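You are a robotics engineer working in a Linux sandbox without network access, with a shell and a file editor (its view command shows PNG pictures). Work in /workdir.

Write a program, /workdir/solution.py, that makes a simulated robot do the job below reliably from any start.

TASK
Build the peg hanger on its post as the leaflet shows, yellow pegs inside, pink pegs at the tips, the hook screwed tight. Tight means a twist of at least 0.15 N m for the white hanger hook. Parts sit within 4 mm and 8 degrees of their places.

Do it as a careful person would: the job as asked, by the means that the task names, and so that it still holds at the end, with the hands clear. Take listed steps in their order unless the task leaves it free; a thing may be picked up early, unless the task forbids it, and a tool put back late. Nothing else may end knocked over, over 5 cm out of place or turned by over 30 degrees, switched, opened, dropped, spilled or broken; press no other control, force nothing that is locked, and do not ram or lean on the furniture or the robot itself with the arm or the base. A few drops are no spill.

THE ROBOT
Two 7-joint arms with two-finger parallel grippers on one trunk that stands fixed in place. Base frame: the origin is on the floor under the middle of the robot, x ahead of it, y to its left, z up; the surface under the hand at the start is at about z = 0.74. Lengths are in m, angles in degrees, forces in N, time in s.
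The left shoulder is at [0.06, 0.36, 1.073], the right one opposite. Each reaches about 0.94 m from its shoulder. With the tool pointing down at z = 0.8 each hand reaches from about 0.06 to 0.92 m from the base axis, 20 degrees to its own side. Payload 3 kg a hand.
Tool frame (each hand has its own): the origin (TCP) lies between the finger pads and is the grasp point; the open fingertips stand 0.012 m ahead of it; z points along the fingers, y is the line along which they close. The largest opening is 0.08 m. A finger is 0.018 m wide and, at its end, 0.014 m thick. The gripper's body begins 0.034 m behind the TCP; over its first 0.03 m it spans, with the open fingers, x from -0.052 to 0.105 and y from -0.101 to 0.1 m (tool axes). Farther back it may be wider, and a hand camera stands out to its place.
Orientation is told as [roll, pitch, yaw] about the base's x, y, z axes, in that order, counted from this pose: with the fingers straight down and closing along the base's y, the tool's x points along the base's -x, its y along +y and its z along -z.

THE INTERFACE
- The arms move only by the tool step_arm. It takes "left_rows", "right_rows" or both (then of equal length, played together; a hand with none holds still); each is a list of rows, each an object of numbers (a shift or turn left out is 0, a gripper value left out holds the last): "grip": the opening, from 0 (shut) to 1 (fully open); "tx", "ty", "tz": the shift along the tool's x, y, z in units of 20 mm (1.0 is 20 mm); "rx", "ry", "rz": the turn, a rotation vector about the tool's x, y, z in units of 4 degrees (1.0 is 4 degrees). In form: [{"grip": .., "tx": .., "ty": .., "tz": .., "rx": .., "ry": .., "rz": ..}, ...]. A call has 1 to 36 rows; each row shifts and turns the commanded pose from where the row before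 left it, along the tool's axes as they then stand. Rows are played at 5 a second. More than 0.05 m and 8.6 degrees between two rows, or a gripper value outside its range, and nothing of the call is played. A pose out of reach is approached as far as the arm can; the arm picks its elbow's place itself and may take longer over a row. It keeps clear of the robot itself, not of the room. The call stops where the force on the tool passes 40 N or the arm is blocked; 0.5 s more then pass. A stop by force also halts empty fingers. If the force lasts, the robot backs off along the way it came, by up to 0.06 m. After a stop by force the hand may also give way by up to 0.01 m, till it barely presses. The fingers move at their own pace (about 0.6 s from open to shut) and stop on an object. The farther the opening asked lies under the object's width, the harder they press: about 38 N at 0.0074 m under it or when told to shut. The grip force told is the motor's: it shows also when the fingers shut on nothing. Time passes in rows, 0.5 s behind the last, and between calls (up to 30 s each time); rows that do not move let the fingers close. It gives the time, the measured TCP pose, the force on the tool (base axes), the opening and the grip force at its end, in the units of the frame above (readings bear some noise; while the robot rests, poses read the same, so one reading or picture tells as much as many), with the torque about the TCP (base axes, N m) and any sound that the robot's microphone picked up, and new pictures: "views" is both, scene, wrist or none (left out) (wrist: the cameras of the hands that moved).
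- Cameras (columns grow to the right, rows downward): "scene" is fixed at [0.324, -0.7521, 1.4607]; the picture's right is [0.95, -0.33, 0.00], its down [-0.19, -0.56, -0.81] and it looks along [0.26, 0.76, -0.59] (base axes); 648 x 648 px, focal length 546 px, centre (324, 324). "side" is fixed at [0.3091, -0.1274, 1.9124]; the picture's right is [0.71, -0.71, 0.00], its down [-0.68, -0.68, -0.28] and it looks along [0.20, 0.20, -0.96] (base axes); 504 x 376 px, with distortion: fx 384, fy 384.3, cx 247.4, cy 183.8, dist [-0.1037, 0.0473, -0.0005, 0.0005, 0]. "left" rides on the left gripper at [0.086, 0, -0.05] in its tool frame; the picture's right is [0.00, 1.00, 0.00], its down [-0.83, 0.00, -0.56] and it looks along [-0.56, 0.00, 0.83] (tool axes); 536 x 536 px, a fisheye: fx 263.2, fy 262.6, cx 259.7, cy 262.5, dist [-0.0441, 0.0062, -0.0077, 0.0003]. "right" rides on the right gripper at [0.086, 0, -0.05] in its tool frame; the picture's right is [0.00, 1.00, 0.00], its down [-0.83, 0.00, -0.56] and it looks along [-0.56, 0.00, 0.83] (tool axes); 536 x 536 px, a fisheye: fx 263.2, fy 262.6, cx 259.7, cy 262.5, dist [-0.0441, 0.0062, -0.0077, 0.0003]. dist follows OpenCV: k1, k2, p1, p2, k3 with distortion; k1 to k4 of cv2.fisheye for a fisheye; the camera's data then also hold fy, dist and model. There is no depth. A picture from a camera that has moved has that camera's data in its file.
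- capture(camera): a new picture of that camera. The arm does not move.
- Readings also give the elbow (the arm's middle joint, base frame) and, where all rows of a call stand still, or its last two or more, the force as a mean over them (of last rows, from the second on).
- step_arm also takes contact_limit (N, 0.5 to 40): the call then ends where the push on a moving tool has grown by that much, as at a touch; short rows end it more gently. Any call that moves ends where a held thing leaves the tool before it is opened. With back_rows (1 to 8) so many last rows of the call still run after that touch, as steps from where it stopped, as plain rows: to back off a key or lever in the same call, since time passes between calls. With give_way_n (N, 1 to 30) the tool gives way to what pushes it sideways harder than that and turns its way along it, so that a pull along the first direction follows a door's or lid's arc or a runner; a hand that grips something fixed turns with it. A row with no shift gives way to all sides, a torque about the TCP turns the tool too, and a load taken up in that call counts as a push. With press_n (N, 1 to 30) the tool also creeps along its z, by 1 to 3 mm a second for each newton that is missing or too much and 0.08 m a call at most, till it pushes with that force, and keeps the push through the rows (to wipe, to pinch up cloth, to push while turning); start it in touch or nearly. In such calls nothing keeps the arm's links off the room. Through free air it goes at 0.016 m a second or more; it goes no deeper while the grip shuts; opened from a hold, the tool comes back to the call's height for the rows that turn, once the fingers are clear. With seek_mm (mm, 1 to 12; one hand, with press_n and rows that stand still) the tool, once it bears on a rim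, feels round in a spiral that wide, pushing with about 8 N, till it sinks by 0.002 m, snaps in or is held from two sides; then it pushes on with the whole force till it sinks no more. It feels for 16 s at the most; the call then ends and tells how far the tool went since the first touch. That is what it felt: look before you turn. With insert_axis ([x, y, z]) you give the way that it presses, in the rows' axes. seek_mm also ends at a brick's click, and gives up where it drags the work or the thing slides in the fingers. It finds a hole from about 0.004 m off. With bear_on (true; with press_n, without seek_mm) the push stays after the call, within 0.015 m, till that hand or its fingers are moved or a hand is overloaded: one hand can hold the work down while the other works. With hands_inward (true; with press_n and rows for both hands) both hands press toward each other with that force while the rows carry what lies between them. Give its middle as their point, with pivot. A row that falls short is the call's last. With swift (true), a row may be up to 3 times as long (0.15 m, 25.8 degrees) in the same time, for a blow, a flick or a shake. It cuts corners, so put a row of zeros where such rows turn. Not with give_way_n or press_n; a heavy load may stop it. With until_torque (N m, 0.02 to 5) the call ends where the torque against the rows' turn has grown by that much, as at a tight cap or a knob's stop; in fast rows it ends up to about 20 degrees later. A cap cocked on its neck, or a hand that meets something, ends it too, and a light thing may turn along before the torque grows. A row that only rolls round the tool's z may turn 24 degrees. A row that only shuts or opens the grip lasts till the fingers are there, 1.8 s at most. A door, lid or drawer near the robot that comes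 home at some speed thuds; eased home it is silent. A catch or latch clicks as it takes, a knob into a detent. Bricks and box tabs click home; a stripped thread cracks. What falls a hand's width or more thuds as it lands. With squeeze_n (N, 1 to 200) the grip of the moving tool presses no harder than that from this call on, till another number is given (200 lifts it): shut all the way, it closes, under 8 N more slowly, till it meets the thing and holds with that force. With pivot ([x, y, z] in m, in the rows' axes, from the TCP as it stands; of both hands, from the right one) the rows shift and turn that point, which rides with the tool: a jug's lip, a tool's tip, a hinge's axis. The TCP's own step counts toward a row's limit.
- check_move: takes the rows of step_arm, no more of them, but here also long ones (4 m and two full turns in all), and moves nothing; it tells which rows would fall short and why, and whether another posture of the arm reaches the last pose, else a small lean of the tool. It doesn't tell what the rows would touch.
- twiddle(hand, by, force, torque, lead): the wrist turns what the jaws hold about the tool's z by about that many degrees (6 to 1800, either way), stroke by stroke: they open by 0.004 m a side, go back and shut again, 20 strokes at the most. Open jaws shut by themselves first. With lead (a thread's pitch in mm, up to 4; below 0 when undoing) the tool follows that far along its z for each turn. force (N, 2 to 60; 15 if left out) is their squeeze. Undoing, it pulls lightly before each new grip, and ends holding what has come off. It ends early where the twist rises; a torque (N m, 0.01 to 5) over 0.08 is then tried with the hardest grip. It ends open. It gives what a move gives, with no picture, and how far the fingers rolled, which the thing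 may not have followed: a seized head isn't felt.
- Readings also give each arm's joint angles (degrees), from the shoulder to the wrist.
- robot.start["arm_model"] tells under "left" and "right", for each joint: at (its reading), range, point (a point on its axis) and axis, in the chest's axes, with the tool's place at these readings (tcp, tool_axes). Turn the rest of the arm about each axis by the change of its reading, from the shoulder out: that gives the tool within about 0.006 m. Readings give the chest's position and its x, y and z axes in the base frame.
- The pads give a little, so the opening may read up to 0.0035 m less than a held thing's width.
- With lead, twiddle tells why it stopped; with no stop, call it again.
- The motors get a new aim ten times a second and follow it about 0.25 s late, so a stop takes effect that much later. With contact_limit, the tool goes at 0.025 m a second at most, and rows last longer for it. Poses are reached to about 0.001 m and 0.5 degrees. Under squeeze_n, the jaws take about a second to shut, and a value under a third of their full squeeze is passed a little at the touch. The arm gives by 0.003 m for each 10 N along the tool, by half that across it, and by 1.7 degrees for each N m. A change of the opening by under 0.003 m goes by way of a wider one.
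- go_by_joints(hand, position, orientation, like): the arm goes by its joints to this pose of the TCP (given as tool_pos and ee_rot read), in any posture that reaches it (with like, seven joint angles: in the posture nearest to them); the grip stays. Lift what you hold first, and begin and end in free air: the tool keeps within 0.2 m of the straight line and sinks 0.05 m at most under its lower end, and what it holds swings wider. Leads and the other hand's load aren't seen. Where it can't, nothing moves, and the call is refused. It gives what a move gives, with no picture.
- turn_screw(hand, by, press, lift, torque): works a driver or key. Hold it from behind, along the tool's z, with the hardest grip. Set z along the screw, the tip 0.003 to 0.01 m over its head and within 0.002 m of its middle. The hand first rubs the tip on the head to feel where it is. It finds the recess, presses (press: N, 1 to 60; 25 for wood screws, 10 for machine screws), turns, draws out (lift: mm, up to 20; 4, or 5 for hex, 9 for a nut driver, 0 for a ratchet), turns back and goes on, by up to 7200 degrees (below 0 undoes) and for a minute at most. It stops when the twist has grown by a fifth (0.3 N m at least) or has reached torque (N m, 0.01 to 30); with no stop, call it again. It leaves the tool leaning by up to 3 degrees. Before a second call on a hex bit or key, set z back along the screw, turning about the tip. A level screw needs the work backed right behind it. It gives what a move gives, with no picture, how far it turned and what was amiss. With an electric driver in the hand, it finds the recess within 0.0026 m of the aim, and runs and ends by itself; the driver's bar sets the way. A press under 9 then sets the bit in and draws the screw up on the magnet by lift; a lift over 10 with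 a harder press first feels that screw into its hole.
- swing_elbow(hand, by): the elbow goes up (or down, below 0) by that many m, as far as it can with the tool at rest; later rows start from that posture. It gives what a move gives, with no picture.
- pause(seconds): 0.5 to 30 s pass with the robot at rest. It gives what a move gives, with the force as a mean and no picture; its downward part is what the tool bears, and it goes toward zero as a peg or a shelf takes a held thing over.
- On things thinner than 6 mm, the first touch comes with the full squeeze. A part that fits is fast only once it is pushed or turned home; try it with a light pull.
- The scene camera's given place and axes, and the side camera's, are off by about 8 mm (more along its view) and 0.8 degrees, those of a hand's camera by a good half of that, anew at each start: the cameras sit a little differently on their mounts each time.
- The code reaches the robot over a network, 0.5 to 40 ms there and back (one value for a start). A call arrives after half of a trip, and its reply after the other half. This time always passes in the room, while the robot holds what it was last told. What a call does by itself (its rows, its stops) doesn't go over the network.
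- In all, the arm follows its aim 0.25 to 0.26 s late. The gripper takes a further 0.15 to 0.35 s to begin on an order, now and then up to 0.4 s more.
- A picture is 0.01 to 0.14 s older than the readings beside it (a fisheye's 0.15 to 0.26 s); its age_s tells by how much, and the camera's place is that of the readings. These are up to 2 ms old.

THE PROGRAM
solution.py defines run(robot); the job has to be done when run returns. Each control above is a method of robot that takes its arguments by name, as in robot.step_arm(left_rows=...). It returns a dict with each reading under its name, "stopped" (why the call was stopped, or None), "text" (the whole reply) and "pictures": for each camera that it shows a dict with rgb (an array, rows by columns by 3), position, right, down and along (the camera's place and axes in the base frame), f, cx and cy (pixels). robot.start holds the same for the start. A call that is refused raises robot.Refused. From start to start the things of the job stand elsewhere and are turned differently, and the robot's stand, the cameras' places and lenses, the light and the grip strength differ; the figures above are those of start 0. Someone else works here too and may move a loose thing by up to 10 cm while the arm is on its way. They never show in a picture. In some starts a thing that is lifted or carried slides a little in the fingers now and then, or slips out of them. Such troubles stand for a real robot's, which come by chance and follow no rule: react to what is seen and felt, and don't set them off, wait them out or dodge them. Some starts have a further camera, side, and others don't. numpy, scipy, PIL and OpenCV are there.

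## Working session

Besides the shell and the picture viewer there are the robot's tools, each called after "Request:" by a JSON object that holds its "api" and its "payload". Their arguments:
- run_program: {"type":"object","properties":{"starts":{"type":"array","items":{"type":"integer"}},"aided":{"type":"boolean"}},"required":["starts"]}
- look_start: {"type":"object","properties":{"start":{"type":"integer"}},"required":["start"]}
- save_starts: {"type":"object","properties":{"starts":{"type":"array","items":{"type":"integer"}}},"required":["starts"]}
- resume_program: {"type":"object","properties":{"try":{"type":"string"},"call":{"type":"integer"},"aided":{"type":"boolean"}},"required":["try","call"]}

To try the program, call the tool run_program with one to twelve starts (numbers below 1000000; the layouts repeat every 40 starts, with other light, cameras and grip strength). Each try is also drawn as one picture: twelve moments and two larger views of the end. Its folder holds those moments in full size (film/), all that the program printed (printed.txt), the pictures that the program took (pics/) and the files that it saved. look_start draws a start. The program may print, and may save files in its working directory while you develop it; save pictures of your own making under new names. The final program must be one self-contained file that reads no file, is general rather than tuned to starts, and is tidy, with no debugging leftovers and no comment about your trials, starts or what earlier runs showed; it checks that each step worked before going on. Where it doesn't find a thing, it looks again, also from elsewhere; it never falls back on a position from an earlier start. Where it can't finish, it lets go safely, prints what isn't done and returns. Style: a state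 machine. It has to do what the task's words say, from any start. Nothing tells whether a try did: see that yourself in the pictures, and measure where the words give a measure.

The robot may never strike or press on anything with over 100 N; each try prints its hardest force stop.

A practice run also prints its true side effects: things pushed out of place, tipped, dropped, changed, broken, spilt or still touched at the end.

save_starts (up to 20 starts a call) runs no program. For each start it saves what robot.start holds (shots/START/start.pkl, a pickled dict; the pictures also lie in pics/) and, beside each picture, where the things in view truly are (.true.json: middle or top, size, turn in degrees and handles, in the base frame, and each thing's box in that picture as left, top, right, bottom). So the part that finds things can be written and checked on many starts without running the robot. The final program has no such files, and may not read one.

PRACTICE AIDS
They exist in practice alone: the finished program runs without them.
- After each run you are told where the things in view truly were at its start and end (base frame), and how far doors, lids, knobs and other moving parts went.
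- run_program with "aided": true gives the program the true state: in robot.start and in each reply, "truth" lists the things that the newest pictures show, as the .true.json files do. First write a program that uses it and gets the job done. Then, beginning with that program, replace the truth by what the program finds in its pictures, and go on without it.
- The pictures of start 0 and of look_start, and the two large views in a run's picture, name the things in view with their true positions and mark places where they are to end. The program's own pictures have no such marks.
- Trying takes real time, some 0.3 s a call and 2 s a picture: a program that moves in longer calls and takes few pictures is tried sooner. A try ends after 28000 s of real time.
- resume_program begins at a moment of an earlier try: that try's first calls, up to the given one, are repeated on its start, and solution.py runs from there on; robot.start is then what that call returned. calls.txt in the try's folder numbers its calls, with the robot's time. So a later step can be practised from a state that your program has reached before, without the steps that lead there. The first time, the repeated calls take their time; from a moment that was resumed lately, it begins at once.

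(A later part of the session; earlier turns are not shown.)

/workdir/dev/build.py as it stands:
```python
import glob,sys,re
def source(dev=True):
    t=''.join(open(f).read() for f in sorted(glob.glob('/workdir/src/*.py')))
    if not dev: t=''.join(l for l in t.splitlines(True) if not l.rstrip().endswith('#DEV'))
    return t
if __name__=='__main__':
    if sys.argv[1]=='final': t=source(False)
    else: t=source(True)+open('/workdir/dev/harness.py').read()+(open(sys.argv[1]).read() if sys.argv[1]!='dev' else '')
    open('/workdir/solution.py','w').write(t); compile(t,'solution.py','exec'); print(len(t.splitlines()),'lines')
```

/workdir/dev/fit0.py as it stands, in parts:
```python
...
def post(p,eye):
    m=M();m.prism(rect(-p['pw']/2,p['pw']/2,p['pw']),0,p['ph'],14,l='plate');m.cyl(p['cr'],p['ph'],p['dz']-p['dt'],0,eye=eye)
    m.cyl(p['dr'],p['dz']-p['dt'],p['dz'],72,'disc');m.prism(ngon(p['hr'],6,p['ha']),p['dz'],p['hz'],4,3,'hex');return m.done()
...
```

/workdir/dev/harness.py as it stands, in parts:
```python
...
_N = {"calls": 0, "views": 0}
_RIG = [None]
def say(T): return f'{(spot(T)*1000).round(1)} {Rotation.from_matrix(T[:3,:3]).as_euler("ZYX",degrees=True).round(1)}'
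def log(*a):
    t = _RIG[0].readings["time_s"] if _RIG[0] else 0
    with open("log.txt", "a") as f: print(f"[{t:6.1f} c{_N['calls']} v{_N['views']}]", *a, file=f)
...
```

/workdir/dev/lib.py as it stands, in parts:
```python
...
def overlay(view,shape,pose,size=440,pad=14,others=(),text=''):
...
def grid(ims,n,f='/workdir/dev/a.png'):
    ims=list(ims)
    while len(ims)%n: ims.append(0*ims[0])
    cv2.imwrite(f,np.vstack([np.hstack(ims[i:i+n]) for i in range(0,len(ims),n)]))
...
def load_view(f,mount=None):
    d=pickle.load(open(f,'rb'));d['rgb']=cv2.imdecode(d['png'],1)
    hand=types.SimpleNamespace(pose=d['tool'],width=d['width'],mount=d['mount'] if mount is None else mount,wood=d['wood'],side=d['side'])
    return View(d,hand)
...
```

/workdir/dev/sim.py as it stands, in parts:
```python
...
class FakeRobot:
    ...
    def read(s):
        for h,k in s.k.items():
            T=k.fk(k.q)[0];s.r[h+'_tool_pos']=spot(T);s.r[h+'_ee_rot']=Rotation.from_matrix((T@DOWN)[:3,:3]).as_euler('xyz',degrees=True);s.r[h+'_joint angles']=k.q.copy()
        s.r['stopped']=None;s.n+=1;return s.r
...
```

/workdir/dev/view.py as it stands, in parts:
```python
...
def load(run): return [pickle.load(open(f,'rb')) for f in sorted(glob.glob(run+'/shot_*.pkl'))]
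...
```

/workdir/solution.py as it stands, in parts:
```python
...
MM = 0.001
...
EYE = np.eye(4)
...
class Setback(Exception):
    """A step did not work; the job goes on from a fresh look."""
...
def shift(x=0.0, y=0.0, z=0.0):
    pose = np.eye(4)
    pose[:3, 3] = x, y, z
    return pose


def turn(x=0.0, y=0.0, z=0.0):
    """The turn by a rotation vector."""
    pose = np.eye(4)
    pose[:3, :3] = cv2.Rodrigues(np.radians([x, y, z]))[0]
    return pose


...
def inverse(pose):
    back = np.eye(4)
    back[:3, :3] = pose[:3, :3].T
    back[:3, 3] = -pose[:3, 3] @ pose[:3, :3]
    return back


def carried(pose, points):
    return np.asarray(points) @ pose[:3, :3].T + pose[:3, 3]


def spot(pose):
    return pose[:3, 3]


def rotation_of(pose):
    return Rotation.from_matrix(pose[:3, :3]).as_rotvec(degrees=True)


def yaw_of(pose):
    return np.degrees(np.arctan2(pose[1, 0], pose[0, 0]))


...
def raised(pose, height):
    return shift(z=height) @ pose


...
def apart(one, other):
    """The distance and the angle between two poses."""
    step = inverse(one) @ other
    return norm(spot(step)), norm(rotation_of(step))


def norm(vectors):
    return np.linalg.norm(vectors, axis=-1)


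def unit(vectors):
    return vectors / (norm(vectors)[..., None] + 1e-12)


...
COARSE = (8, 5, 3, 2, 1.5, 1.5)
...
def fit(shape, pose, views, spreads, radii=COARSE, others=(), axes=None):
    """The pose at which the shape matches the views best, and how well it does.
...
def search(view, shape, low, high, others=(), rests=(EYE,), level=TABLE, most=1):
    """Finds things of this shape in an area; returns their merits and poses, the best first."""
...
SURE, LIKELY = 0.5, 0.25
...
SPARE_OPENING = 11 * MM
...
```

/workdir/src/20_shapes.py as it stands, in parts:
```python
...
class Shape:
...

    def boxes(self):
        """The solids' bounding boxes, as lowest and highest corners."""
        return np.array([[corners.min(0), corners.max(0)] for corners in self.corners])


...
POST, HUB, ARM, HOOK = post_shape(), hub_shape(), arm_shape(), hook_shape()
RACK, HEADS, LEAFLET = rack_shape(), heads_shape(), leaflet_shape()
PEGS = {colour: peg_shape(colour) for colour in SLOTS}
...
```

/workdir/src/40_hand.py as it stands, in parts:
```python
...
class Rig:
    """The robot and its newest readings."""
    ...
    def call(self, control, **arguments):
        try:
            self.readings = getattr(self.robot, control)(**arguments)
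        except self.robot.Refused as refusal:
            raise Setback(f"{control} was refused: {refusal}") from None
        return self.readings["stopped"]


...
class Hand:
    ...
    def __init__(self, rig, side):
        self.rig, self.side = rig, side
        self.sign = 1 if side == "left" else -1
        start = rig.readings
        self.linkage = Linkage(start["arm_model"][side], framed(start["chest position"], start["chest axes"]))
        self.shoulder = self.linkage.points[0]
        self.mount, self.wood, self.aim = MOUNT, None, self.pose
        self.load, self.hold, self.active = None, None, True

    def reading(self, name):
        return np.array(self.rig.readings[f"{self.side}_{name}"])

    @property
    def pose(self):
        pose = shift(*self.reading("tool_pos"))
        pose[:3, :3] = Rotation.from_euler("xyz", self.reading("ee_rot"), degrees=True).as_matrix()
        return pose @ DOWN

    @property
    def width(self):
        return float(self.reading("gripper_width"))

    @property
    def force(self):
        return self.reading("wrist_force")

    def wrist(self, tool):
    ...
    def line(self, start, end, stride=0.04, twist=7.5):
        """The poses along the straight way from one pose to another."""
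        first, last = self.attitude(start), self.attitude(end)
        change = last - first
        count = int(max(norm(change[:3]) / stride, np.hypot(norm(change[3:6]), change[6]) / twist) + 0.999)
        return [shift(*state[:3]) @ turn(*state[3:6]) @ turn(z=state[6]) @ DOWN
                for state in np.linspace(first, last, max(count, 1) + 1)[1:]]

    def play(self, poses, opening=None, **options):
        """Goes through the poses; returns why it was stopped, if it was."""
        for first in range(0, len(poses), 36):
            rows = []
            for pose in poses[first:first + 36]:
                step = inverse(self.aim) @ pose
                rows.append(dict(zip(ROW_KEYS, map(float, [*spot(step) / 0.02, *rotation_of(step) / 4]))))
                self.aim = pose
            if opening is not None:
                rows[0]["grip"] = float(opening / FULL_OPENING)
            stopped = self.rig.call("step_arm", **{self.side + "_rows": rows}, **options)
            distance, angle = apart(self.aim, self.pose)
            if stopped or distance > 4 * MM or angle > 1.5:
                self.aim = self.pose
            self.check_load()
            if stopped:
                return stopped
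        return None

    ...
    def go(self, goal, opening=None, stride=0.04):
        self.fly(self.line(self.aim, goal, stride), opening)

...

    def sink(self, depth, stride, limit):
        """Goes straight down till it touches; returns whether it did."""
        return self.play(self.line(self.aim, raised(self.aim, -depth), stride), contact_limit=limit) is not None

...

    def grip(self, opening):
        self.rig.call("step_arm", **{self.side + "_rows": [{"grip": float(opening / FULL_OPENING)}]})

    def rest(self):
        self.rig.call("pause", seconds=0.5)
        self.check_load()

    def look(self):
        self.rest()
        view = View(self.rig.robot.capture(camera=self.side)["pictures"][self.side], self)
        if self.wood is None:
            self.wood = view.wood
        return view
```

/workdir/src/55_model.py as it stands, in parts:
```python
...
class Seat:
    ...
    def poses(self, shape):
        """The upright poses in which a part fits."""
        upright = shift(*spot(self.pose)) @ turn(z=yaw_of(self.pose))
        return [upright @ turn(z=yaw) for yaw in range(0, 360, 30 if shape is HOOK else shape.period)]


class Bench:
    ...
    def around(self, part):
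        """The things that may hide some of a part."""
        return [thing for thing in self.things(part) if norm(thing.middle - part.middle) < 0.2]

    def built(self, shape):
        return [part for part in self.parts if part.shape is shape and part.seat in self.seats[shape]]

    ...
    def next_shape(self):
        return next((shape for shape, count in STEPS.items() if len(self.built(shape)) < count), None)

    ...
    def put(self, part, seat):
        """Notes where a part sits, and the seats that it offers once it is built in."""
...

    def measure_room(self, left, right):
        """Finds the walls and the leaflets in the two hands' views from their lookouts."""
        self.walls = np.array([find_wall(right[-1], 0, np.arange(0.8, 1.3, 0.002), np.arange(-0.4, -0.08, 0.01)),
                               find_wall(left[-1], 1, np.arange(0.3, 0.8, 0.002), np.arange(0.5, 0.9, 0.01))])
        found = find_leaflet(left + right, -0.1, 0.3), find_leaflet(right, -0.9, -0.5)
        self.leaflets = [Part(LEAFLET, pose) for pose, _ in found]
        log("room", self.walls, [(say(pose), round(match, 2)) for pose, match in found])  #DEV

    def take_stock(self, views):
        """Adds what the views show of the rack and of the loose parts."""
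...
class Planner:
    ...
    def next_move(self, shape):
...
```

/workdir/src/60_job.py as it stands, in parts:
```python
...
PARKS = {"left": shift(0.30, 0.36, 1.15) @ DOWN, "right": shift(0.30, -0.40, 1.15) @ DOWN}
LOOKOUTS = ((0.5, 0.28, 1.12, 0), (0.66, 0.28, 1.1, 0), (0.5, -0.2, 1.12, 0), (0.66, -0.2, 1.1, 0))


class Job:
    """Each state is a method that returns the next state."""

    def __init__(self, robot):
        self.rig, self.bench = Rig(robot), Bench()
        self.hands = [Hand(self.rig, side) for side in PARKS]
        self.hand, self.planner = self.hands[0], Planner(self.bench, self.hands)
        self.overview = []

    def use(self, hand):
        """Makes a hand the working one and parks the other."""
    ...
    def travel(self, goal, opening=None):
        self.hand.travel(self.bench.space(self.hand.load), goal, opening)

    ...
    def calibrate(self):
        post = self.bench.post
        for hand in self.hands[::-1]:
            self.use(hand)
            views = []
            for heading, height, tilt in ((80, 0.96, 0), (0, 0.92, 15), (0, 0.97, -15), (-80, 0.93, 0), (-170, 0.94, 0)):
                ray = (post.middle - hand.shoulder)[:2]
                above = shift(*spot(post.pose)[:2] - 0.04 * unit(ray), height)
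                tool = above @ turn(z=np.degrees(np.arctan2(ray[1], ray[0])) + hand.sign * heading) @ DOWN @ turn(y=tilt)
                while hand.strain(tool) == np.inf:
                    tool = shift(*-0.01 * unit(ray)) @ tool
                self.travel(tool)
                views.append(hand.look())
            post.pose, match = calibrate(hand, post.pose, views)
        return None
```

```bash
cd /workdir; python - <<'E'
p='src/40_hand.py';t=open(p).read()
a=t.index('    def sink(self');b=t.index('    def grip(self')
t=t[:a]+'''    def feel(self, goal, stride, limit):
        """Goes to a goal unless it touches something on the way; returns whether it did."""
        return self.play(self.line(self.aim, goal, stride), contact_limit=limit) is not None

    def corrected(self, target, point):
        """The aim that brings a point of the tool most of the way to where it is at the target."""
        miss = carried(target, point) - carried(self.pose, point)
        skew = rotation_of(target @ inverse(self.pose))
        push = (self.force - self.tare) * [1, 1, 0]
        give = 0.15 * MM * unit(push) * max(0.0, norm(push) - 1.5)
        pivot = shift(*carried(self.aim, point))
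        return shift(*miss * [0.8, 0.8, 1] + give) @ pivot @ turn(*0.7 * skew) @ inverse(pivot) @ self.aim

    def settle(self, target, point=(0, 0, 0), tolerance=0.3 * MM):
        for _ in range(5):
            miss = carried(target, point) - carried(self.pose, point)
            if norm(miss * [1, 1, 0.4]) < tolerance and apart(target, self.pose)[1] < 0.6:
                break
            self.play(self.line(self.aim, self.corrected(target, point)))

    def lower(self, target, point, heights, stride, limit):
        """Comes down to each of these heights over a target; returns whether it met something."""
        for height in heights:
            touched = self.feel(self.corrected(raised(target, height * MM), point), stride * MM, limit)
            log("    lower", round(height, 1), ((carried(self.pose, point) - carried(target, point)) / MM).round(1), (self.force - self.tare).round(1), touched)  #DEV
            if touched or self.force[2] - self.tare[2] > limit + 1:
                return True
        return False

'''+t[b:]
t=t.replace('''        self.load, self.hold, self.active = None, None, True
''','''        self.load, self.hold, self.tare, self.active = None, None, np.zeros(3), True
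''')
t=t.replace('''    def look(self):
        self.rest()
''','''    def look(self):
        self.rest()
        if self.load is not None:
            self.load.pose = self.pose @ self.hold
''')
open(p,'w').write(t)

p='src/20_shapes.py';t=open(p).read()
t=t.replace('''    def boxes(self):
        """The solids''','''    @property
    def foot(self):
        """The point of the shape's axis that enters a seat first."""
        return np.array([0, 0, self.cloud[:, 2].min()])

    def boxes(self):
        """The solids''')
open(p,'w').write(t)

p='src/55_model.py';t=open(p).read()
t=t.replace('''    def measure_room(self''','''    def refit(self, part, views, spreads, radii=COARSE, least=SURE):
        """Corrects a part's pose from the views; returns whether they show it."""
        axes = shift(*part.middle) @ turn(z=yaw_of(part.pose))
        pose, match = fit(part.shape, part.pose, views, spreads, radii, self.around(part), axes)
        log("  refit", part.shape.name, say(pose), "moved", np.round(np.multiply(apart(pose, part.pose), [1000, 1]), 1), "match", round(match, 2))  #DEV
        if match > least:
            part.pose = pose
        return match > least

    def measure_room(self''')
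open(p,'w').write(t)

p='src/60_job.py';t=open(p).read()
t=t.replace('''class Job:
''','''HOVER = 0.045
TIGHT = 0.25


class Job:
''').replace(''', (0.66, -0.2, 1.1, 0))


HOVER''',''', (0.66, -0.2, 1.1, 0))
HOVER''')
t=t.replace('''        self.overview = []
''','''        self.overview, self.move, self.tight, self.tries = [], None, False, 0

    def run(self, state):
        while state is not None:
            checkpoint(self, state)  #DEV
            state = state()
''')
t=t.replace('''            post.pose, match = calibrate(hand, post.pose, views)
        return None
''','''            post.pose, match = calibrate(hand, post.pose, views)
        self.bench.take_stock(self.overview)
        return self.choose

    def choose(self):
        shape = self.bench.next_shape()
        if self.bench.built(HOOK) and not self.tight:
            return self.screw
        if shape is None:
            return None
        self.move = self.planner.next_move(shape)
        if self.move is None:
            raise Setback(f"no way to bring a {shape.name}")
        log("move", self.move.hand.side, self.move.part.shape.name, say(self.move.part.pose), "->", say(self.move.goal), "cost", round(self.move.cost, 1), "grasp", say(self.move.grasp.tool))  #DEV
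        return self.approach

    def approach(self):
        _, hand, part, grasp, _, _ = self.move
        self.use(hand)
        expected = part.pose
        self.travel(raised(expected @ grasp.tool, HOVER), grasp.width + SPARE_OPENING)
        if not self.bench.refit(part, [hand.look()], (3, 3, 0.4, 0, 0, 3)):
            raise Setback(f"the {part.shape.name} is not where it was")
        hand.tare = hand.force
        distance, angle = apart(expected, part.pose)
        return self.grasp if distance < 5 * MM and angle < 5 else self.choose

    def grasp(self):
        _, hand, part, grasp, _, _ = self.move
        self.take(part, grasp)
        depth = 0.0 if part.seat is None else part.seat.depth
        self.bench.put(part, None)
        if hand.feel(raised(hand.aim, depth + 0.012), 5 * MM, 6):
            raise Setback(f"the {part.shape.name} does not come free")
        self.tries = 0
        return self.carry

    def take(self, part, grasp):
        hand, tool = self.hand, part.pose @ grasp.tool
        hand.go(hand.corrected(raised(tool, 0.8 * HOVER), (0, 0, 0)))
        if hand.feel(hand.corrected(raised(tool, 2 * MM), (0, 0, 0)), 5 * MM, 4):
            raise Setback(f"the fingers touched something beside the {part.shape.name}")
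        hand.settle(tool, tolerance=0.5 * MM)
        hand.grip(0.0)
        log("  grip", hand.width, (hand.force - hand.tare).round(1))  #DEV
        if not -3.5 * MM < hand.width - grasp.width < 2 * MM:
            raise Setback(f"the fingers missed the {part.shape.name}")
        hand.load, hand.hold = part, inverse(grasp.tool)

    def carry(self):
        _, hand, _, _, seat, goal = self.move
        self.travel(raised(goal @ inverse(hand.hold), seat.depth + 0.018))
        return self.insert

    def sight(self):
        """Looks at the load and its seat; returns the tool's pose with the load seated."""
        _, hand, part, _, seat, goal = self.move
        view = hand.look()
        hand.tare = hand.force
        pose, match = fit(part.shape, part.pose, [view], (1.5, 0.5, 1.5, 1, 3, 1), COARSE, (), hand.pose)
        log("  hold", np.round(np.r_[spot(inverse(hand.pose) @ pose @ inverse(hand.hold)) / MM, rotation_of(inverse(hand.pose) @ pose @ inverse(hand.hold))], 1), round(match, 2))  #DEV
        if match < SURE:
            raise Setback(f"the {part.shape.name} sits badly in the fingers")
        part.pose, hand.hold = pose, inverse(hand.pose) @ pose
        if seat.parent is not None and seat.parent is not self.bench.post:
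            self.bench.refit(seat.parent, [view], (1, 1, 0.5, 0.3, 0.5, 1.5), COARSE, 0.4)
        return min(seat.poses(part.shape), key=lambda pose: apart(pose, goal)[1]) @ inverse(hand.hold)

    def insert(self):
        _, hand, part, _, seat, _ = self.move
        target = self.sight()
        foot, entry = carried(hand.hold, part.shape.foot), seat.depth / MM
        hand.lower(target, foot, [entry + 8, entry + 4], 4, 4)
        hand.settle(raised(target, (entry + 2.5) * MM), foot)
        touched = hand.lower(target, foot, [entry - 4], 1, 3)
        if not touched:
            touched = hand.lower(target, foot, np.arange(3, entry - 4, 12)[::-1], 3, 4) or hand.lower(target, foot, [-1], 1, 3)
        height = (carried(hand.pose, foot) - carried(target, foot))[2]
        log("  inserted to", round(height / MM, 1), touched)  #DEV
        if height < 2 * MM:
            return self.release
        hand.go(raised(hand.aim, seat.depth + 0.018 - height))
        self.tries += 1
        if self.tries > 3:
            raise Setback(f"the {part.shape.name} does not go in")
        return self.insert

    def let_go(self, opening):
        hand = self.hand
        hand.load.pose, hand.load = hand.pose @ hand.hold, None
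        hand.grip(opening)
        hand.go(raised(hand.aim, HOVER), stride=0.015)

    def release(self):
        _, hand, part, grasp, seat, _ = self.move
        self.let_go(grasp.width + SPARE_OPENING)
        self.bench.refit(part, [hand.look()], (1, 1, 1.5, 1, 2, 2))
        log("  seated", say(inverse(seat.pose) @ part.pose))  #DEV
        self.bench.put(part, seat)
        return self.choose

    def screw(self):
        return None


def run(robot):
    job = Job(robot)
    job.run(job.survey)
''')
open(p,'w').write(t)

t=open('dev/harness.py').read()
t+='''
import io as _io, base64 as _b64, zlib as _zlib
def _shapes(): return {s.name: s for s in (POST, HUB, ARM, HOOK, RACK, HEADS, LEAFLET, *PEGS.values())}
_CLASSES = lambda: {k: v for k, v in globals().items() if isinstance(v, type) and v.__module__ == Job.__module__}
class _P(pickle.Pickler):
    def persistent_id(self, o):
        if isinstance(o, Shape) and _shapes().get(o.name) is o: return ("shape", o.name)
        if isinstance(o, Rig): return ("rig", "")
        if isinstance(o, View): return ("view", "")
        if o is EYE: return ("eye", "")
        if isinstance(o, type) and _CLASSES().get(o.__name__) is o: return ("class", o.__name__)
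def checkpoint(job, state):
    log("STATE", state.__name__)
    f = _io.BytesIO(); _P(f).dump((job, state.__name__)); open(f"state_{_N['calls']:04d}_{state.__name__}.pkl", "wb").write(f.getvalue())
def restore(robot, data, calls):
    rig = Rig(robot); _RIG[0] = rig; _N["calls"] = calls
    class U(pickle.Unpickler):
        def persistent_load(self, p): return {"shape": _shapes().get(p[1]), "rig": rig, "view": None, "eye": EYE, "class": _CLASSES().get(p[1])}[p[0]]
    job, name = U(_io.BytesIO(_zlib.decompress(_b64.b64decode(data)))).load()
    job.overview = []
    fresh = Job.__new__(Job)
    return job, name
'''
open('dev/harness.py','w').write(t)
open('dev/build.py','w').write('''import glob,sys,re,base64,zlib
def source(dev=True):
    t=''.join(open(f).read() for f in sorted(glob.glob('/workdir/src/*.py')))
    if not dev: t=''.join(l for l in t.splitlines(True) if not l.rstrip().endswith('#DEV'))
    return t
if __name__=='__main__':
    # final | dev [extra.py] [state.pkl]
    if sys.argv[1]=='final': t=source(False)
    else:
        t=source(True)+open('/workdir/dev/harness.py').read()
        for a in sys.argv[1:]:
            if a.endswith('.pkl'):
                n=int(re.search(r'state_(\\d+)',a).group(1))
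                t+=f'\\n_DATA={base64.b64encode(zlib.compress(open(a,"rb").read()))!r}\\ndef resumed(robot): return restore(robot,_DATA,{n})\\ndef run(robot):\\n    job,name=resumed(robot); job.run(getattr(job,name))\\n'
        for a in sys.argv[1:]:
            if a.endswith('.py'): t+=open(a).read()
    open('/workdir/solution.py','w').write(t); compile(t,'solution.py','exec'); print(len(t.splitlines()),'lines')
''')
E
python dev/build.py dev
```

```text
1497 lines
```

Request:
{"api": "run_program", "payload": {"starts": [0,1]}}

```text
start 0: the program crashed; ended at 122 s after 69 calls; force stops 0; side effects: hanger hub is still touched; picture: runs/014_start0/film.png
truly, at the start (base frame, m): white hanger hub middle [0.777, -0.142, 0.765], turned 111.0 degrees; blue hanger arm middle [0.546, 0.272, 0.75], turned -157.0 degrees; yellow hanger peg middle [0.513, -0.053, 0.778], turned -86.0 degrees; pink hanger peg middle [0.516, -0.103, 0.778], turned -86.0 degrees; blue hanger arm middle [0.422, 0.221, 0.75], turned 61.0 degrees; yellow hanger peg middle [0.565, -0.149, 0.778], turned -86.0 degrees; pink hanger peg middle [0.559, -0.05, 0.778], turned -86.0 degrees; blue hanger arm middle [0.488, 0.482, 0.75], turned -90.0 degrees; yellow hanger peg middle [0.519, -0.152, 0.778], turned -86.0 degrees; pink hanger peg middle [0.562, -0.1, 0.778], turned -86.0 degrees; blue hanger arm middle [0.694, 0.275, 0.75], turned 154.0 degrees; yellow hanger peg middle [0.608, -0.097, 0.778], turned -86.0 degrees; pink hanger peg middle [0.605, -0.047, 0.778], turned -86.0 degrees; blue hanger arm middle [0.602, 0.428, 0.75], turned -107.0 degrees; yellow hanger peg middle [0.611, -0.147, 0.778], turned -86.0 degrees; pink hanger peg middle [0.657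, -0.144, 0.778], turned -86.0 degrees
truly, at the end (base frame, m): white hanger hub middle [0.663, 0.148, 0.865], turned 88.0 degrees; blue hanger arm middle [0.546, 0.272, 0.75], turned -157.0 degrees; yellow hanger peg middle [0.513, -0.053, 0.778], turned -86.0 degrees; pink hanger peg middle [0.516, -0.103, 0.778], turned -86.0 degrees; blue hanger arm middle [0.422, 0.221, 0.75], turned 61.0 degrees; yellow hanger peg middle [0.565, -0.149, 0.778], turned -86.0 degrees; pink hanger peg middle [0.559, -0.05, 0.778], turned -86.0 degrees; blue hanger arm middle [0.488, 0.482, 0.75], turned -90.0 degrees; yellow hanger peg middle [0.519, -0.152, 0.778], turned -86.0 degrees; pink hanger peg middle [0.562, -0.1, 0.778], turned -86.0 degrees; blue hanger arm middle [0.694, 0.275, 0.75], turned 154.0 degrees; yellow hanger peg middle [0.608, -0.097, 0.778], turned -86.0 degrees; pink hanger peg middle [0.605, -0.047, 0.778], turned -86.0 degrees; blue hanger arm middle [0.602, 0.428, 0.75], turned -107.0 degrees; yellow hanger peg middle [0.611, -0.147, 0.778], turned -86.0 degrees; pink hanger peg middle [0.657, -0.144, 0.778], turned -86.0 degrees
Traceback (most recent call last):
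  File "solution.py", line 1448, in run
    job.run(job.survey)
    ~~~~~~~^^^^^^^^^^^^
  File "solution.py", line 1304, in run
    state = state()
  File "solution.py", line 1411, in insert
    target = self.sight()
  File "solution.py", line 1403, in sight
    raise Setback(f"the {part.shape.name} sits badly in the fingers")
<run_path>.Setback: the hub sits badly in the fingers

start 1: the program crashed; ended at 305 s after 254 calls; force stops 0; side effects: hanger arm0 is still touched; picture: runs/014_start1/film.png
truly, at the start (base frame, m): white hanger hub middle [0.573, 0.123, 0.765], turned -154.0 degrees; blue hanger arm middle [0.851, 0.208, 0.75], turned -88.0 degrees; yellow hanger peg middle [0.505, -0.023, 0.778], turned -104.0 degrees; pink hanger peg middle [0.492, -0.072, 0.778], turned -104.0 degrees; blue hanger arm middle [0.558, 0.412, 0.75], turned 42.0 degrees; yellow hanger peg middle [0.524, -0.132, 0.778], turned -104.0 degrees; pink hanger peg middle [0.549, -0.035, 0.778], turned -104.0 degrees; blue hanger arm middle [0.69, 0.237, 0.75], turned 3.0 degrees; yellow hanger peg middle [0.48, -0.12, 0.778], turned -104.0 degrees; pink hanger peg middle [0.537, -0.083, 0.778], turned -104.0 degrees; blue hanger arm middle [0.479, 0.277, 0.75], turned 118.0 degrees; yellow hanger peg middle [0.581, -0.095, 0.778], turned -104.0 degrees; pink hanger peg middle [0.594, -0.046, 0.778], turned -104.0 degrees; blue hanger arm middle [0.754, 0.405, 0.75], turned -64.0 degrees; yellow hanger peg middle [0.569, -0.143, 0.778], turned -104.0 degrees; pink hanger peg middle [0.614, -0.155, 0.778], turned -104.0 degrees
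truly, at the end (base frame, m): white hanger hub middle [0.71, 0.15, 0.843], turned -149.0 degrees; blue hanger arm middle [0.629, 0.194, 0.88], turned 150.0 degrees; yellow hanger peg middle [0.505, -0.023, 0.778], turned -104.0 degrees; pink hanger peg middle [0.492, -0.072, 0.778], turned -104.0 degrees; blue hanger arm middle [0.558, 0.412, 0.75], turned 42.0 degrees; yellow hanger peg middle [0.524, -0.132, 0.778], turned -104.0 degrees; pink hanger peg middle [0.549, -0.035, 0.778], turned -104.0 degrees; blue hanger arm middle [0.789, 0.197, 0.844], turned 31.0 degrees; yellow hanger peg middle [0.48, -0.12, 0.778], turned -104.0 degrees; pink hanger peg middle [0.537, -0.083, 0.778], turned -104.0 degrees; blue hanger arm middle [0.708, 0.242, 0.844], turned 91.0 degrees; yellow hanger peg middle [0.581, -0.095, 0.778], turned -104.0 degrees; pink hanger peg middle [0.594, -0.046, 0.778], turned -104.0 degrees; blue hanger arm middle [0.631, 0.102, 0.844], turned -149.0 degrees; yellow hanger peg middle [0.569, -0.143, 0.778], turned -104.0 degrees; pink hanger peg middle [0.614, -0.155, 0.778], turned -104.0 degrees
Traceback (most recent call last):
  File "solution.py", line 1448, in run
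    job.run(job.survey)
    ~~~~~~~^^^^^^^^^^^^
  File "solution.py", line 1304, in run
    state = state()
  File "solution.py", line 1425, in insert
    raise Setback(f"the {part.shape.name} does not go in")
<run_path>.Setback: the arm does not go in
```

```bash
cd /workdir; tail -8 runs/014_start0/log.txt | cut -c1-200; grep -v "STATE\|STOPPED" runs/014_start1/log.txt | cut -c1-170 | sed 's/hanger//' | tail -n +5
```

```text
[  87.4 c49 v14] swing left 8 1.51 0.2
[  97.0 c53 v14] swing left 7 1.79 0.22
[ 111.2 c61 v15]   refit hub [ 776.8 -142.4  739.9] [51.  0.  0.] moved [0.8 0.2] match 0.73
[ 111.2 c61 v15] STATE grasp
[ 116.0 c65 v15]   grip 0.0103 [1.  0.3 0.4]
[ 117.1 c66 v15] STATE carry
[ 120.6 c67 v15] STATE insert
[ 121.6 c69 v16]   hold [-0.8  0.6  1.9  1.8  3.2  1.8] 0.46
[  69.0 c48 v14] move left hub [572.8 121.9 740. ] [26.2  0.   0. ] -> [710.  149.8 817.6] [30.  0.  0.] cost 0.6 grasp [ 0.   0.  48.5] [180.   0. 180.]
[  89.1 c51 v15]   refit hub [572.5 122.9 739.9] [26.1  0.   0. ] moved [1.  0.1] match 0.77
[  94.1 c55 v15]   grip 0.0105 [-1.   0.7  1.1]
[  98.2 c59 v16]   hold [ 0.3  0.3 -0.7  0.2  0.1  0.1] 0.73
[  99.5 c60 v16]     lower 18.4 [ 0.4 -0.5 17.6] [0.8 1.3 0.4] False
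[ 100.2 c61 v16]     lower 14.4 [ 0.3 -0.3 14.7] [0.9 1.5 0.4] False
[ 105.8 c67 v16]     lower 6.4 [0.  0.2 6. ] [-1.5  0.2  0.3] False
[ 106.5 c68 v16]     lower 3.0 [0.1 0.4 2.4] [-0.3  1.8  0. ] False
[ 108.0 c69 v16]     lower -1 [0.3 0.3 1. ] [0.7 0.7 0.5] True
[ 108.0 c69 v16]   inserted to 1.0 True
[ 111.2 c73 v17]   refit hub [710.3 150.  817.8] [29.9 -0.1 -0.3] moved [0.8 0.3] match 0.78
[ 111.2 c73 v17]   seated [ 0.4 -0.   0.2] [-0.1 -0.1 -0.3]
[ 111.2 c73 v17] move left arm [635.4 233.6 740. ] [2.2 0.  0. ] -> [614.2 370.  740. ] [0. 0. 0.] cost 4.4 grasp [ 0.1  0.  24.8] [ 90.  10. 180.]
[ 118.5 c76 v18]   refit arm [634.8 234.8 739.9] [2.4 0.  0. ] moved [1.3 0.2] match 0.92
[ 124.4 c82 v18]   grip 0.0201 [-0.8  1.2 -0.4]
[ 129.0 c86 v19]   hold [-0.8  0.3  0.5 -0.2  0.  -0.6] 0.86
[ 130.2 c87 v19]     lower 8.0 [ 0.5 -1.7  7.9] [-0.7  0.2  0.1] False
[ 131.1 c88 v19]     lower 4.0 [-0.5 -0.8  3.2] [-0.7  0.3  1.3] False
[ 136.6 c94 v19]     lower -4.0 [ 0.4 -0.9 -0.3] [-0.6  0.7  2.7] True
[ 136.6 c94 v19]   inserted to -0.3 True
[ 139.6 c98 v20]   refit arm [614.2 369.5 738.8] [ 0.1 -0.6 -0. ] moved [1.  0.5] match 0.93
[ 139.6 c98 v20]   seated [-0.  -0.5 -1.2] [ 0.1 -0.6 -0. ]
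[ 139.6 c98 v20] move left arm [850.1 261.8 740. ] [-87.8   0.    0. ] -> [485.8 130.  740. ] [180.   0.   0.] cost 4.6 grasp [ 0.1  0.  24.8] [ -90.   10. -180.]
[ 145.8 c101 v21]   refit arm [848.7 263.3 740. ] [-87.5   0.    0. ] moved [2.  0.3] match 0.87
[ 151.7 c107 v21]   grip 0.0198 [-0.8 -0.8  1.1]
[ 158.9 c111 v22]   hold [-1.4  0.1  1.   0.5  0.6  0.3] 0.89
[ 160.1 c112 v22]     lower 8.0 [ 0.6 -0.2  8.5] [ 0.5 -0.1 -0.3] False
[ 161.0 c113 v22]     lower 4.0 [0.6 1.2 3.8] [0.1 0.  0.4] False
[ 164.0 c116 v22]     lower -4.0 [-0.3 -0.1  0.1] [1.4 0.1 0. ] True
[ 164.0 c116 v22]   inserted to 0.1 True
[ 167.2 c120 v23]   refit arm [485.1 129.8 739.4] [179.8  -0.4   0.8] moved [0.8 0.8] match 0.92
[ 167.2 c120 v23]   seated [ 0.7  0.2 -0.6] [-0.2 -0.4  0.8]
[ 167.2 c120 v23] move left arm [614.2 369.5 738.8] [ 0.1 -0.6 -0. ] -> [741.5 168.  835.9] [29.9  0.   0. ] cost 1.5 grasp [45.   0.  13.5] [ -0.   0. 180.]
[ 172.5 c123 v24]   refit arm [614.1 370.6 739.4] [-0.5 -0.6 -0. ] moved [1.3 0.6] match 0.85
[ 180.2 c131 v24]   grip 0.0156 [ 0.1  0.3 -0.8]
[ 184.8 c135 v25]   hold [-1.1  0.2 -0.4 -0.4 -0.8  0.2] 0.76
[ 184.8 c135 v25]   refit hub [710.2 149.8 817.8] [29.9 -0.1 -0.3] moved [0.3 0. ] match 0.72
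[ 186.3 c136 v25]     lower 24.5 [-0.7  0.4 23.7] [-1.1 -0.8  0.4] False
[ 187.0 c137 v25]     lower 20.5 [ 0.6 -0.2 20.8] [ 0.4 -1.5  0.6] False
[ 189.1 c139 v25]     lower 12.5 [-0.9  0.2 16.6] [-0.8 -1.1  0.1] True
[ 189.1 c139 v25]   inserted to 16.6 True
[ 191.0 c142 v26]   hold [-0.  -0.   0.1 -0.2 -0.1 -0.1] 0.78
[ 191.0 c142 v26]   refit hub [709.8 150.  817.9] [29.9 -0.  -0.2] moved [0.4 0.1] match 0.69
[ 192.2 c143 v26]     lower 24.5 [ 0.3 -0.3 24.3] [ 1.   0.3 -0.3] False
[ 192.9 c144 v26]     lower 20.5 [-0.2  0.5 20.2] [1.5 0.  0.1] False
[ 196.1 c147 v26]     lower 12.5 [ 0.1  0.2 11.8] [0.6 0.6 1.6] False
[ 197.2 c148 v26]     lower 3.0 [0.1 0.  3.2] [1.1 1.  0.7] False
[ 199.0 c149 v26]     lower -1 [0.5 0.1 0.5] [0.3 0.4 0.7] True
[ 199.0 c149 v26]   inserted to 0.5 True
[ 202.0 c153 v27]   refit arm [740.7 167.8 836.2] [30.3  2.4 -0.1] moved [0.8 2.6] match 0.82
[ 202.0 c153 v27]   seated [-0.4 -0.1  0.3] [0.4 2.4 0.1]
[ 202.0 c153 v27] move left arm [730.2 454.6 740. ] [-64.1   0.    0. ] -> [678.6 132.1 835.9] [-150.1    0.     0. ] cost 1.5 grasp [25.   0.  13.5] [180.   0. 180.]
[ 206.8 c156 v28]   refit arm [729.7 455.5 740.1] [-64.4   0.    0. ] moved [1.  0.2] match 0.9
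[ 211.3 c160 v28]   grip 0.0152 [ 0.  -0.5 -0.7]
[ 217.6 c164 v29]   hold [ 0.1  0.3  0.   0.1 -0.5 -0. ] 0.86
[ 217.6 c164 v29]   refit hub [710.3 150.1 817.2] [30.5 -0.1 -0.2] moved [0.8 0.6] match 0.72
[ 218.8 c165 v29]     lower 24.5 [-1.  -0.9 23.6] [ 0.   0.2 -0.6] False
[ 219.5 c166 v29]     lower 20.5 [-0.1  0.2 21.1] [-0.2 -0.3 -0.3] False
[ 222.1 c168 v29]     lower 12.5 [-0.3  0.3 12. ] [-2.  -0.8 -0.5] False
[ 223.4 c169 v29]     lower 3.0 [-0.4  0.3  3.1] [ 0.3  0.  -0.5] False
[ 225.3 c170 v29]     lower -1 [ 0.1 -0.4  0.7] [-0.1  1.1 -0.9] True
[ 225.3 c170 v29]   inserted to 0.7 True
[ 228.5 c174 v30]   refit arm [679.5 131.4 835.7] [-1.498e+02  1.800e+00 -1.000e-01] moved [0.2 1.7] match 0.91
[ 228.5 c174 v30]   seated [0.  0.5 0.6] [-0.2  1.6 -0.3]
[ 228.5 c174 v30] move left arm [505.7 226.9 740. ] [117.8   0.    0. ] -> [710.  186.2 835.2] [90.5  0.   0. ] cost 1.0 grasp [25.   0.  13.5] [ -0.   0. 180.]
[ 233.1 c177 v31]   refit arm [505.3 227.6 739.8] [117.5   0.    0. ] moved [0.8 0.2] match 0.92
[ 239.7 c184 v31]   grip 0.0149 [-0.5  1.   0.6]
[ 244.3 c188 v32]   hold [ 0.7  0.3 -0.4 -0.   0.  -0.3] 0.85
[ 244.3 c188 v32]   refit hub [710.3 149.7 817.4] [30.5 -0.  -0.1] moved [0.5 0.1] match 0.69
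[ 245.6 c189 v32]     lower 24.5 [ 1.3 -0.5 24.3] [0.  0.6 0.4] False
[ 246.3 c190 v32]     lower 20.5 [-0.5 -0.5 21.6] [0.3 0.3 0.8] False
[ 250.3 c194 v32]     lower 12.5 [ 0.4 -0.2 13. ] [0.5 0.4 0.5] False
[ 251.7 c195 v32]     lower 3.0 [-0.2 -0.1  2.6] [0.7 1.2 1.2] False
[ 253.6 c196 v32]     lower -1 [ 0.1 -0.2  0.7] [1.1 0.6 0.7] True
[ 253.6 c196 v32]   inserted to 0.7 True
[ 257.1 c200 v33]   refit arm [709.9 185.6 836.5] [90.3  1.8  0.3] moved [0.5 1.7] match 0.85
[ 257.1 c200 v33]   seated [-0.2  0.1  1.1] [-0.2  1.7  0.4]
[ 257.1 c200 v33] move left arm [485.1 129.8 739.4] [179.8  -0.4   0.8] -> [678.9 167.5 835.4] [150.5   0.    0. ] cost 1.0 grasp [25.   0.  13.5] [ -0.   0. 180.]
[ 261.7 c203 v34]   refit arm [485.  130.4 739.7] [180.   -0.4   0.8] moved [0.7 0.1] match 0.93
[ 266.9 c208 v34]   grip 0.015 [ 2.1 -0.7 -1.3]
[ 271.6 c212 v35]   hold [ 0.   0.2 -0.6 -0.3 -0.2  0.2] 0.8
[ 271.6 c212 v35]   refit hub [710.3 149.4 817.4] [30.5 -0.  -0.1] moved [0.3 0. ] match 0.7
[ 272.9 c213 v35]     lower 24.5 [ 0.8 -0.3 24. ] [-0.3  0.9  0.6] False
[ 273.6 c214 v35]     lower 20.5 [ 0.2  0.4 20.6] [ 0.9  0.6 -0.5] False
[ 278.3 c220 v35]     lower 12.5 [ 0.7 -0.3 18.1] [-0.9  1.3 -0.1] True
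[ 278.3 c220 v35]   inserted to 18.1 True
[ 280.0 c223 v36]   hold [-0.   0.  -0.  -0.3 -0.  -0.1] 0.74
[ 280.0 c223 v36]   refit hub [710.6 149.2 817.5] [30.5 -0.1 -0.1] moved [0.4 0. ] match 0.71
[ 281.3 c224 v36]     lower 24.5 [-0.8  0.6 24.8] [-0.9  0.9  0.4] False
[ 282.2 c225 v36]     lower 20.5 [ 0.6 -0.4 21.1] [-1.9  1.   1.4] False
[ 286.9 c231 v36]     lower 12.5 [-0.  -0.4 17.9] [-1.3  1.3  2.1] True
[ 286.9 c231 v36]   inserted to 17.9 True
[ 288.6 c234 v37]   hold [ 0.   0.1  0.  -0.2 -0.  -0.1] 0.76
[ 288.6 c234 v37]   refit hub [710.5 149.3 817.5] [30.5 -0.1 -0.1] moved [0.2 0. ] match 0.69
[ 289.9 c235 v37]     lower 24.5 [ 0.3 -0.1 24. ] [-1.3  0.9 -1. ] False
[ 290.6 c236 v37]     lower 20.5 [ 0.3 -0.5 20.8] [-0.8  1.  -1.2] False
[ 295.5 c242 v37]     lower 12.5 [ 0.6 -0.5 18.2] [-1.3  0.3  0.5] True
[ 295.5 c242 v37]   inserted to 18.2 True
[ 297.2 c245 v38]   hold [-0.   0.  -0.  -0.2 -0.  -0.1] 0.79
[ 297.2 c245 v38]   refit hub [710.2 149.3 817.4] [30.5 -0.  -0.1] moved [0.3 0. ] match 0.69
[ 298.5 c246 v38]     lower 24.5 [-0.7 -0.2 24.5] [0.1 0.2 0.2] False
[ 299.2 c247 v38]     lower 20.5 [ 0.8 -0.4 20.6] [-1.   0.6  0.6] False
[ 304.4 c253 v38]     lower 12.5 [-0.6  0.3 17.9] [-0.6  0.7  0.4] True
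[ 304.4 c253 v38]   inserted to 17.9 True
```

```bash
cd /workdir; cat >> dev/lib.py <<'E'
def load_state(f):
    import io
    shapes={s.name:s for s in (POST,HUB,ARM,HOOK,RACK,HEADS,LEAFLET,*PEGS.values())}
    class U(pickle.Unpickler):
        def persistent_load(self,p): return {'shape':shapes.get(p[1]),'rig':None,'view':None,'eye':EYE,'class':globals().get(p[1])}[p[0]]
    return U(open(f,'rb')).load()[0]
def state_at(run,call):
    return load_state(max(f for f in glob.glob(run+'/state_*.pkl') if int(f.split('state_')[1][:4])<=call))
def checkpoint(*a): pass
E
cat > dev/t1.py <<'E'
from lib import *
r='/workdir/runs/014_start0';j=state_at(r,67);v=load_view(r+'/view_016.pkl');h=j.hand
print(say(j.move.grasp.tool),say(v.tool))
P0=v.tool@h.hold
ims=[overlay(v,HUB,P0,600,60,text='nominal')]
P=P0
for i in range(4):
    P,m=fit(HUB,P,[v],(1.5,.5,1.5,1,3,1),COARSE,(),v.tool);d=inverse(v.tool)@P@inverse(h.hold);print(spot(d)*1e3,rotation_of(d),m)
ims.append(overlay(v,HUB,P,600,60));grid(ims,2)
E
cd dev; python t1.py
```

```text
[ 0.  0. 50.] [180.  10. 180.] [662.3 147.4 894.4] [-149.5   10.2 -179.7]
[-0.75981978  0.62173482  1.93345433] [1.83676313 3.24384509 1.75209964] 0.46402877697841727
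[-0.77735104  0.74434025  2.07010667] [2.10337131 3.07958893 1.70138741] 0.49280575539568344
[0.88231399 0.16948445 3.81308829] [0.74040548 0.19993243 1.98416977] 0.7147766323024055
[0.91789295 0.08887371 3.74535763] [0.49960415 0.1803451  1.98671572] 0.6952054794520548
```

View /workdir/dev/a.png

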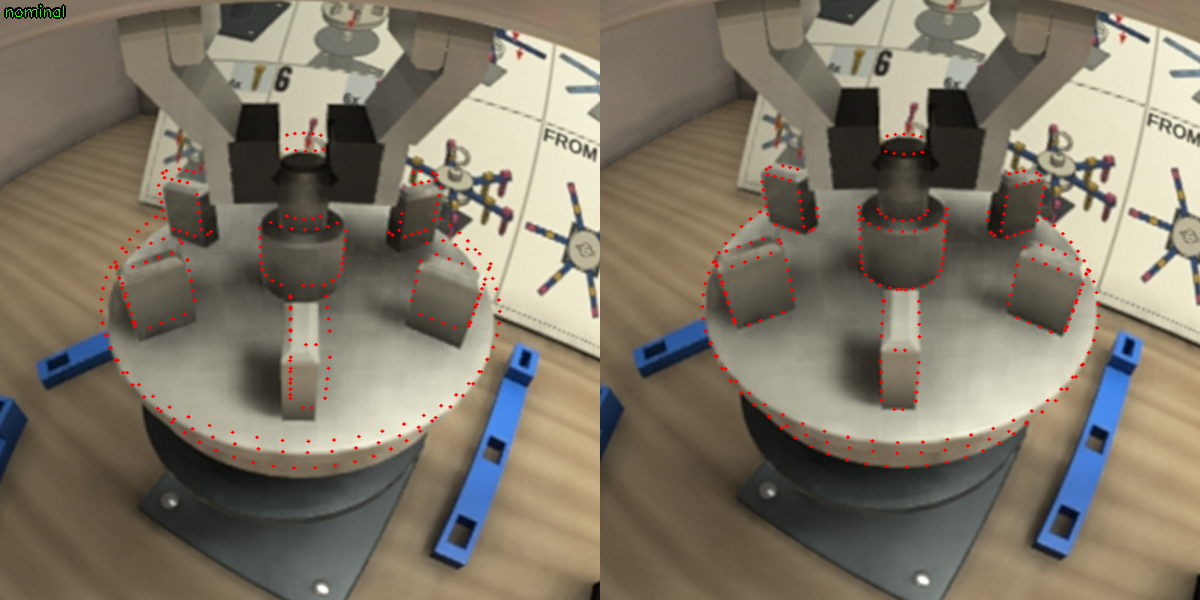

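```bash
cd /workdir; ls runs/014_start1/state_02*; cat > dev/x_a.py <<'E'

def run(robot):
    j,name=resumed(robot)
    _, hand, part, _, seat, _ = j.move
    T=j.sight();foot=carried(hand.hold,part.shape.foot);S=seat.pose
    def where(): return (carried(inverse(S),carried(hand.pose,foot))/MM).round(1)
    def local(f): return (f@S[:3,:3]).round(1)
    for dx,dy in ((0,0),(0,.8),(0,-.8),(.8,0),(-.8,0),(0,1.6),(0,-1.6)):
        t=shift(*S[:3,:3]@[dx*MM,dy*MM,0])@T
        hand.lower(t,foot,[24],4,4);hand.settle(raised(t,21*MM),foot);w0=where()
        r=hand.feel(raised(hand.aim,-7*MM),1*MM,7)
        log('off',dx,dy,w0,'->',where(),local(hand.force-hand.tare),r)
        hand.go(raised(hand.aim,.028-where()[2]*MM))
    for dx,dy,pn in ((1.5,1.5,3),(-1.5,-1.5,3),(0,2,5)):
        t=shift(*S[:3,:3]@[dx*MM,dy*MM,0])@T
        hand.lower(t,foot,[24],4,4);hand.settle(raised(t,20*MM),foot);w0=where()
        j.rig.call('step_arm',left_rows=[{}]*3,press_n=pn,seek_mm=3)
        log('seek',dx,dy,w0,'->',where(),local(hand.force-hand.tare),j.rig.readings['text'][:330].replace('\n',' '))
        hand.aim=hand.pose
        hand.go(raised(hand.aim,.034-where()[2]*MM),stride=.005)
        T=j.sight();foot=carried(hand.hold,part.shape.foot)
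E
python dev/build.py dev runs/014_start1/state_0210_insert.pkl dev/x_a.py
```

```text
runs/014_start1/state_0200_approach.pkl
runs/014_start1/state_0200_choose.pkl
runs/014_start1/state_0203_grasp.pkl
runs/014_start1/state_0209_carry.pkl
runs/014_start1/state_0210_insert.pkl
runs/014_start1/state_0221_insert.pkl
runs/014_start1/state_0232_insert.pkl
runs/014_start1/state_0243_insert.pkl
1523 lines
```

Request:
{"api": "resume_program", "payload": {"try": "014_start1", "call": 210}}

```text
start 1: the program ran to its end; ended at 359 s after 80 calls; force stops 0; side effects: hanger arm0 is still touched; picture: runs/015_start1/film.png
truly, at the start (base frame, m): white hanger hub middle [0.573, 0.123, 0.765], turned -154.0 degrees; blue hanger arm middle [0.851, 0.208, 0.75], turned -88.0 degrees; yellow hanger peg middle [0.505, -0.023, 0.778], turned -104.0 degrees; pink hanger peg middle [0.492, -0.072, 0.778], turned -104.0 degrees; blue hanger arm middle [0.558, 0.412, 0.75], turned 42.0 degrees; yellow hanger peg middle [0.524, -0.132, 0.778], turned -104.0 degrees; pink hanger peg middle [0.549, -0.035, 0.778], turned -104.0 degrees; blue hanger arm middle [0.69, 0.237, 0.75], turned 3.0 degrees; yellow hanger peg middle [0.48, -0.12, 0.778], turned -104.0 degrees; pink hanger peg middle [0.537, -0.083, 0.778], turned -104.0 degrees; blue hanger arm middle [0.479, 0.277, 0.75], turned 118.0 degrees; yellow hanger peg middle [0.581, -0.095, 0.778], turned -104.0 degrees; pink hanger peg middle [0.594, -0.046, 0.778], turned -104.0 degrees; blue hanger arm middle [0.754, 0.405, 0.75], turned -64.0 degrees; yellow hanger peg middle [0.569, -0.143, 0.778], turned -104.0 degrees; pink hanger peg middle [0.614, -0.155, 0.778], turned -104.0 degrees
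truly, at the end (base frame, m): white hanger hub middle [0.71, 0.15, 0.843], turned -147.0 degrees; blue hanger arm middle [0.629, 0.193, 0.877], turned 152.0 degrees; yellow hanger peg middle [0.505, -0.023, 0.778], turned -104.0 degrees; pink hanger peg middle [0.492, -0.072, 0.778], turned -104.0 degrees; blue hanger arm middle [0.558, 0.412, 0.75], turned 42.0 degrees; yellow hanger peg middle [0.524, -0.132, 0.778], turned -104.0 degrees; pink hanger peg middle [0.549, -0.035, 0.778], turned -104.0 degrees; blue hanger arm middle [0.787, 0.199, 0.844], turned 33.0 degrees; yellow hanger peg middle [0.48, -0.12, 0.778], turned -104.0 degrees; pink hanger peg middle [0.537, -0.083, 0.778], turned -104.0 degrees; blue hanger arm middle [0.706, 0.242, 0.844], turned 93.0 degrees; yellow hanger peg middle [0.581, -0.095, 0.778], turned -104.0 degrees; pink hanger peg middle [0.594, -0.046, 0.778], turned -104.0 degrees; blue hanger arm middle [0.633, 0.1, 0.844], turned -147.0 degrees; yellow hanger peg middle [0.569, -0.143, 0.778], turned -104.0 degrees; pink hanger peg middle [0.614, -0.155, 0.778], turned -104.0 degrees
```

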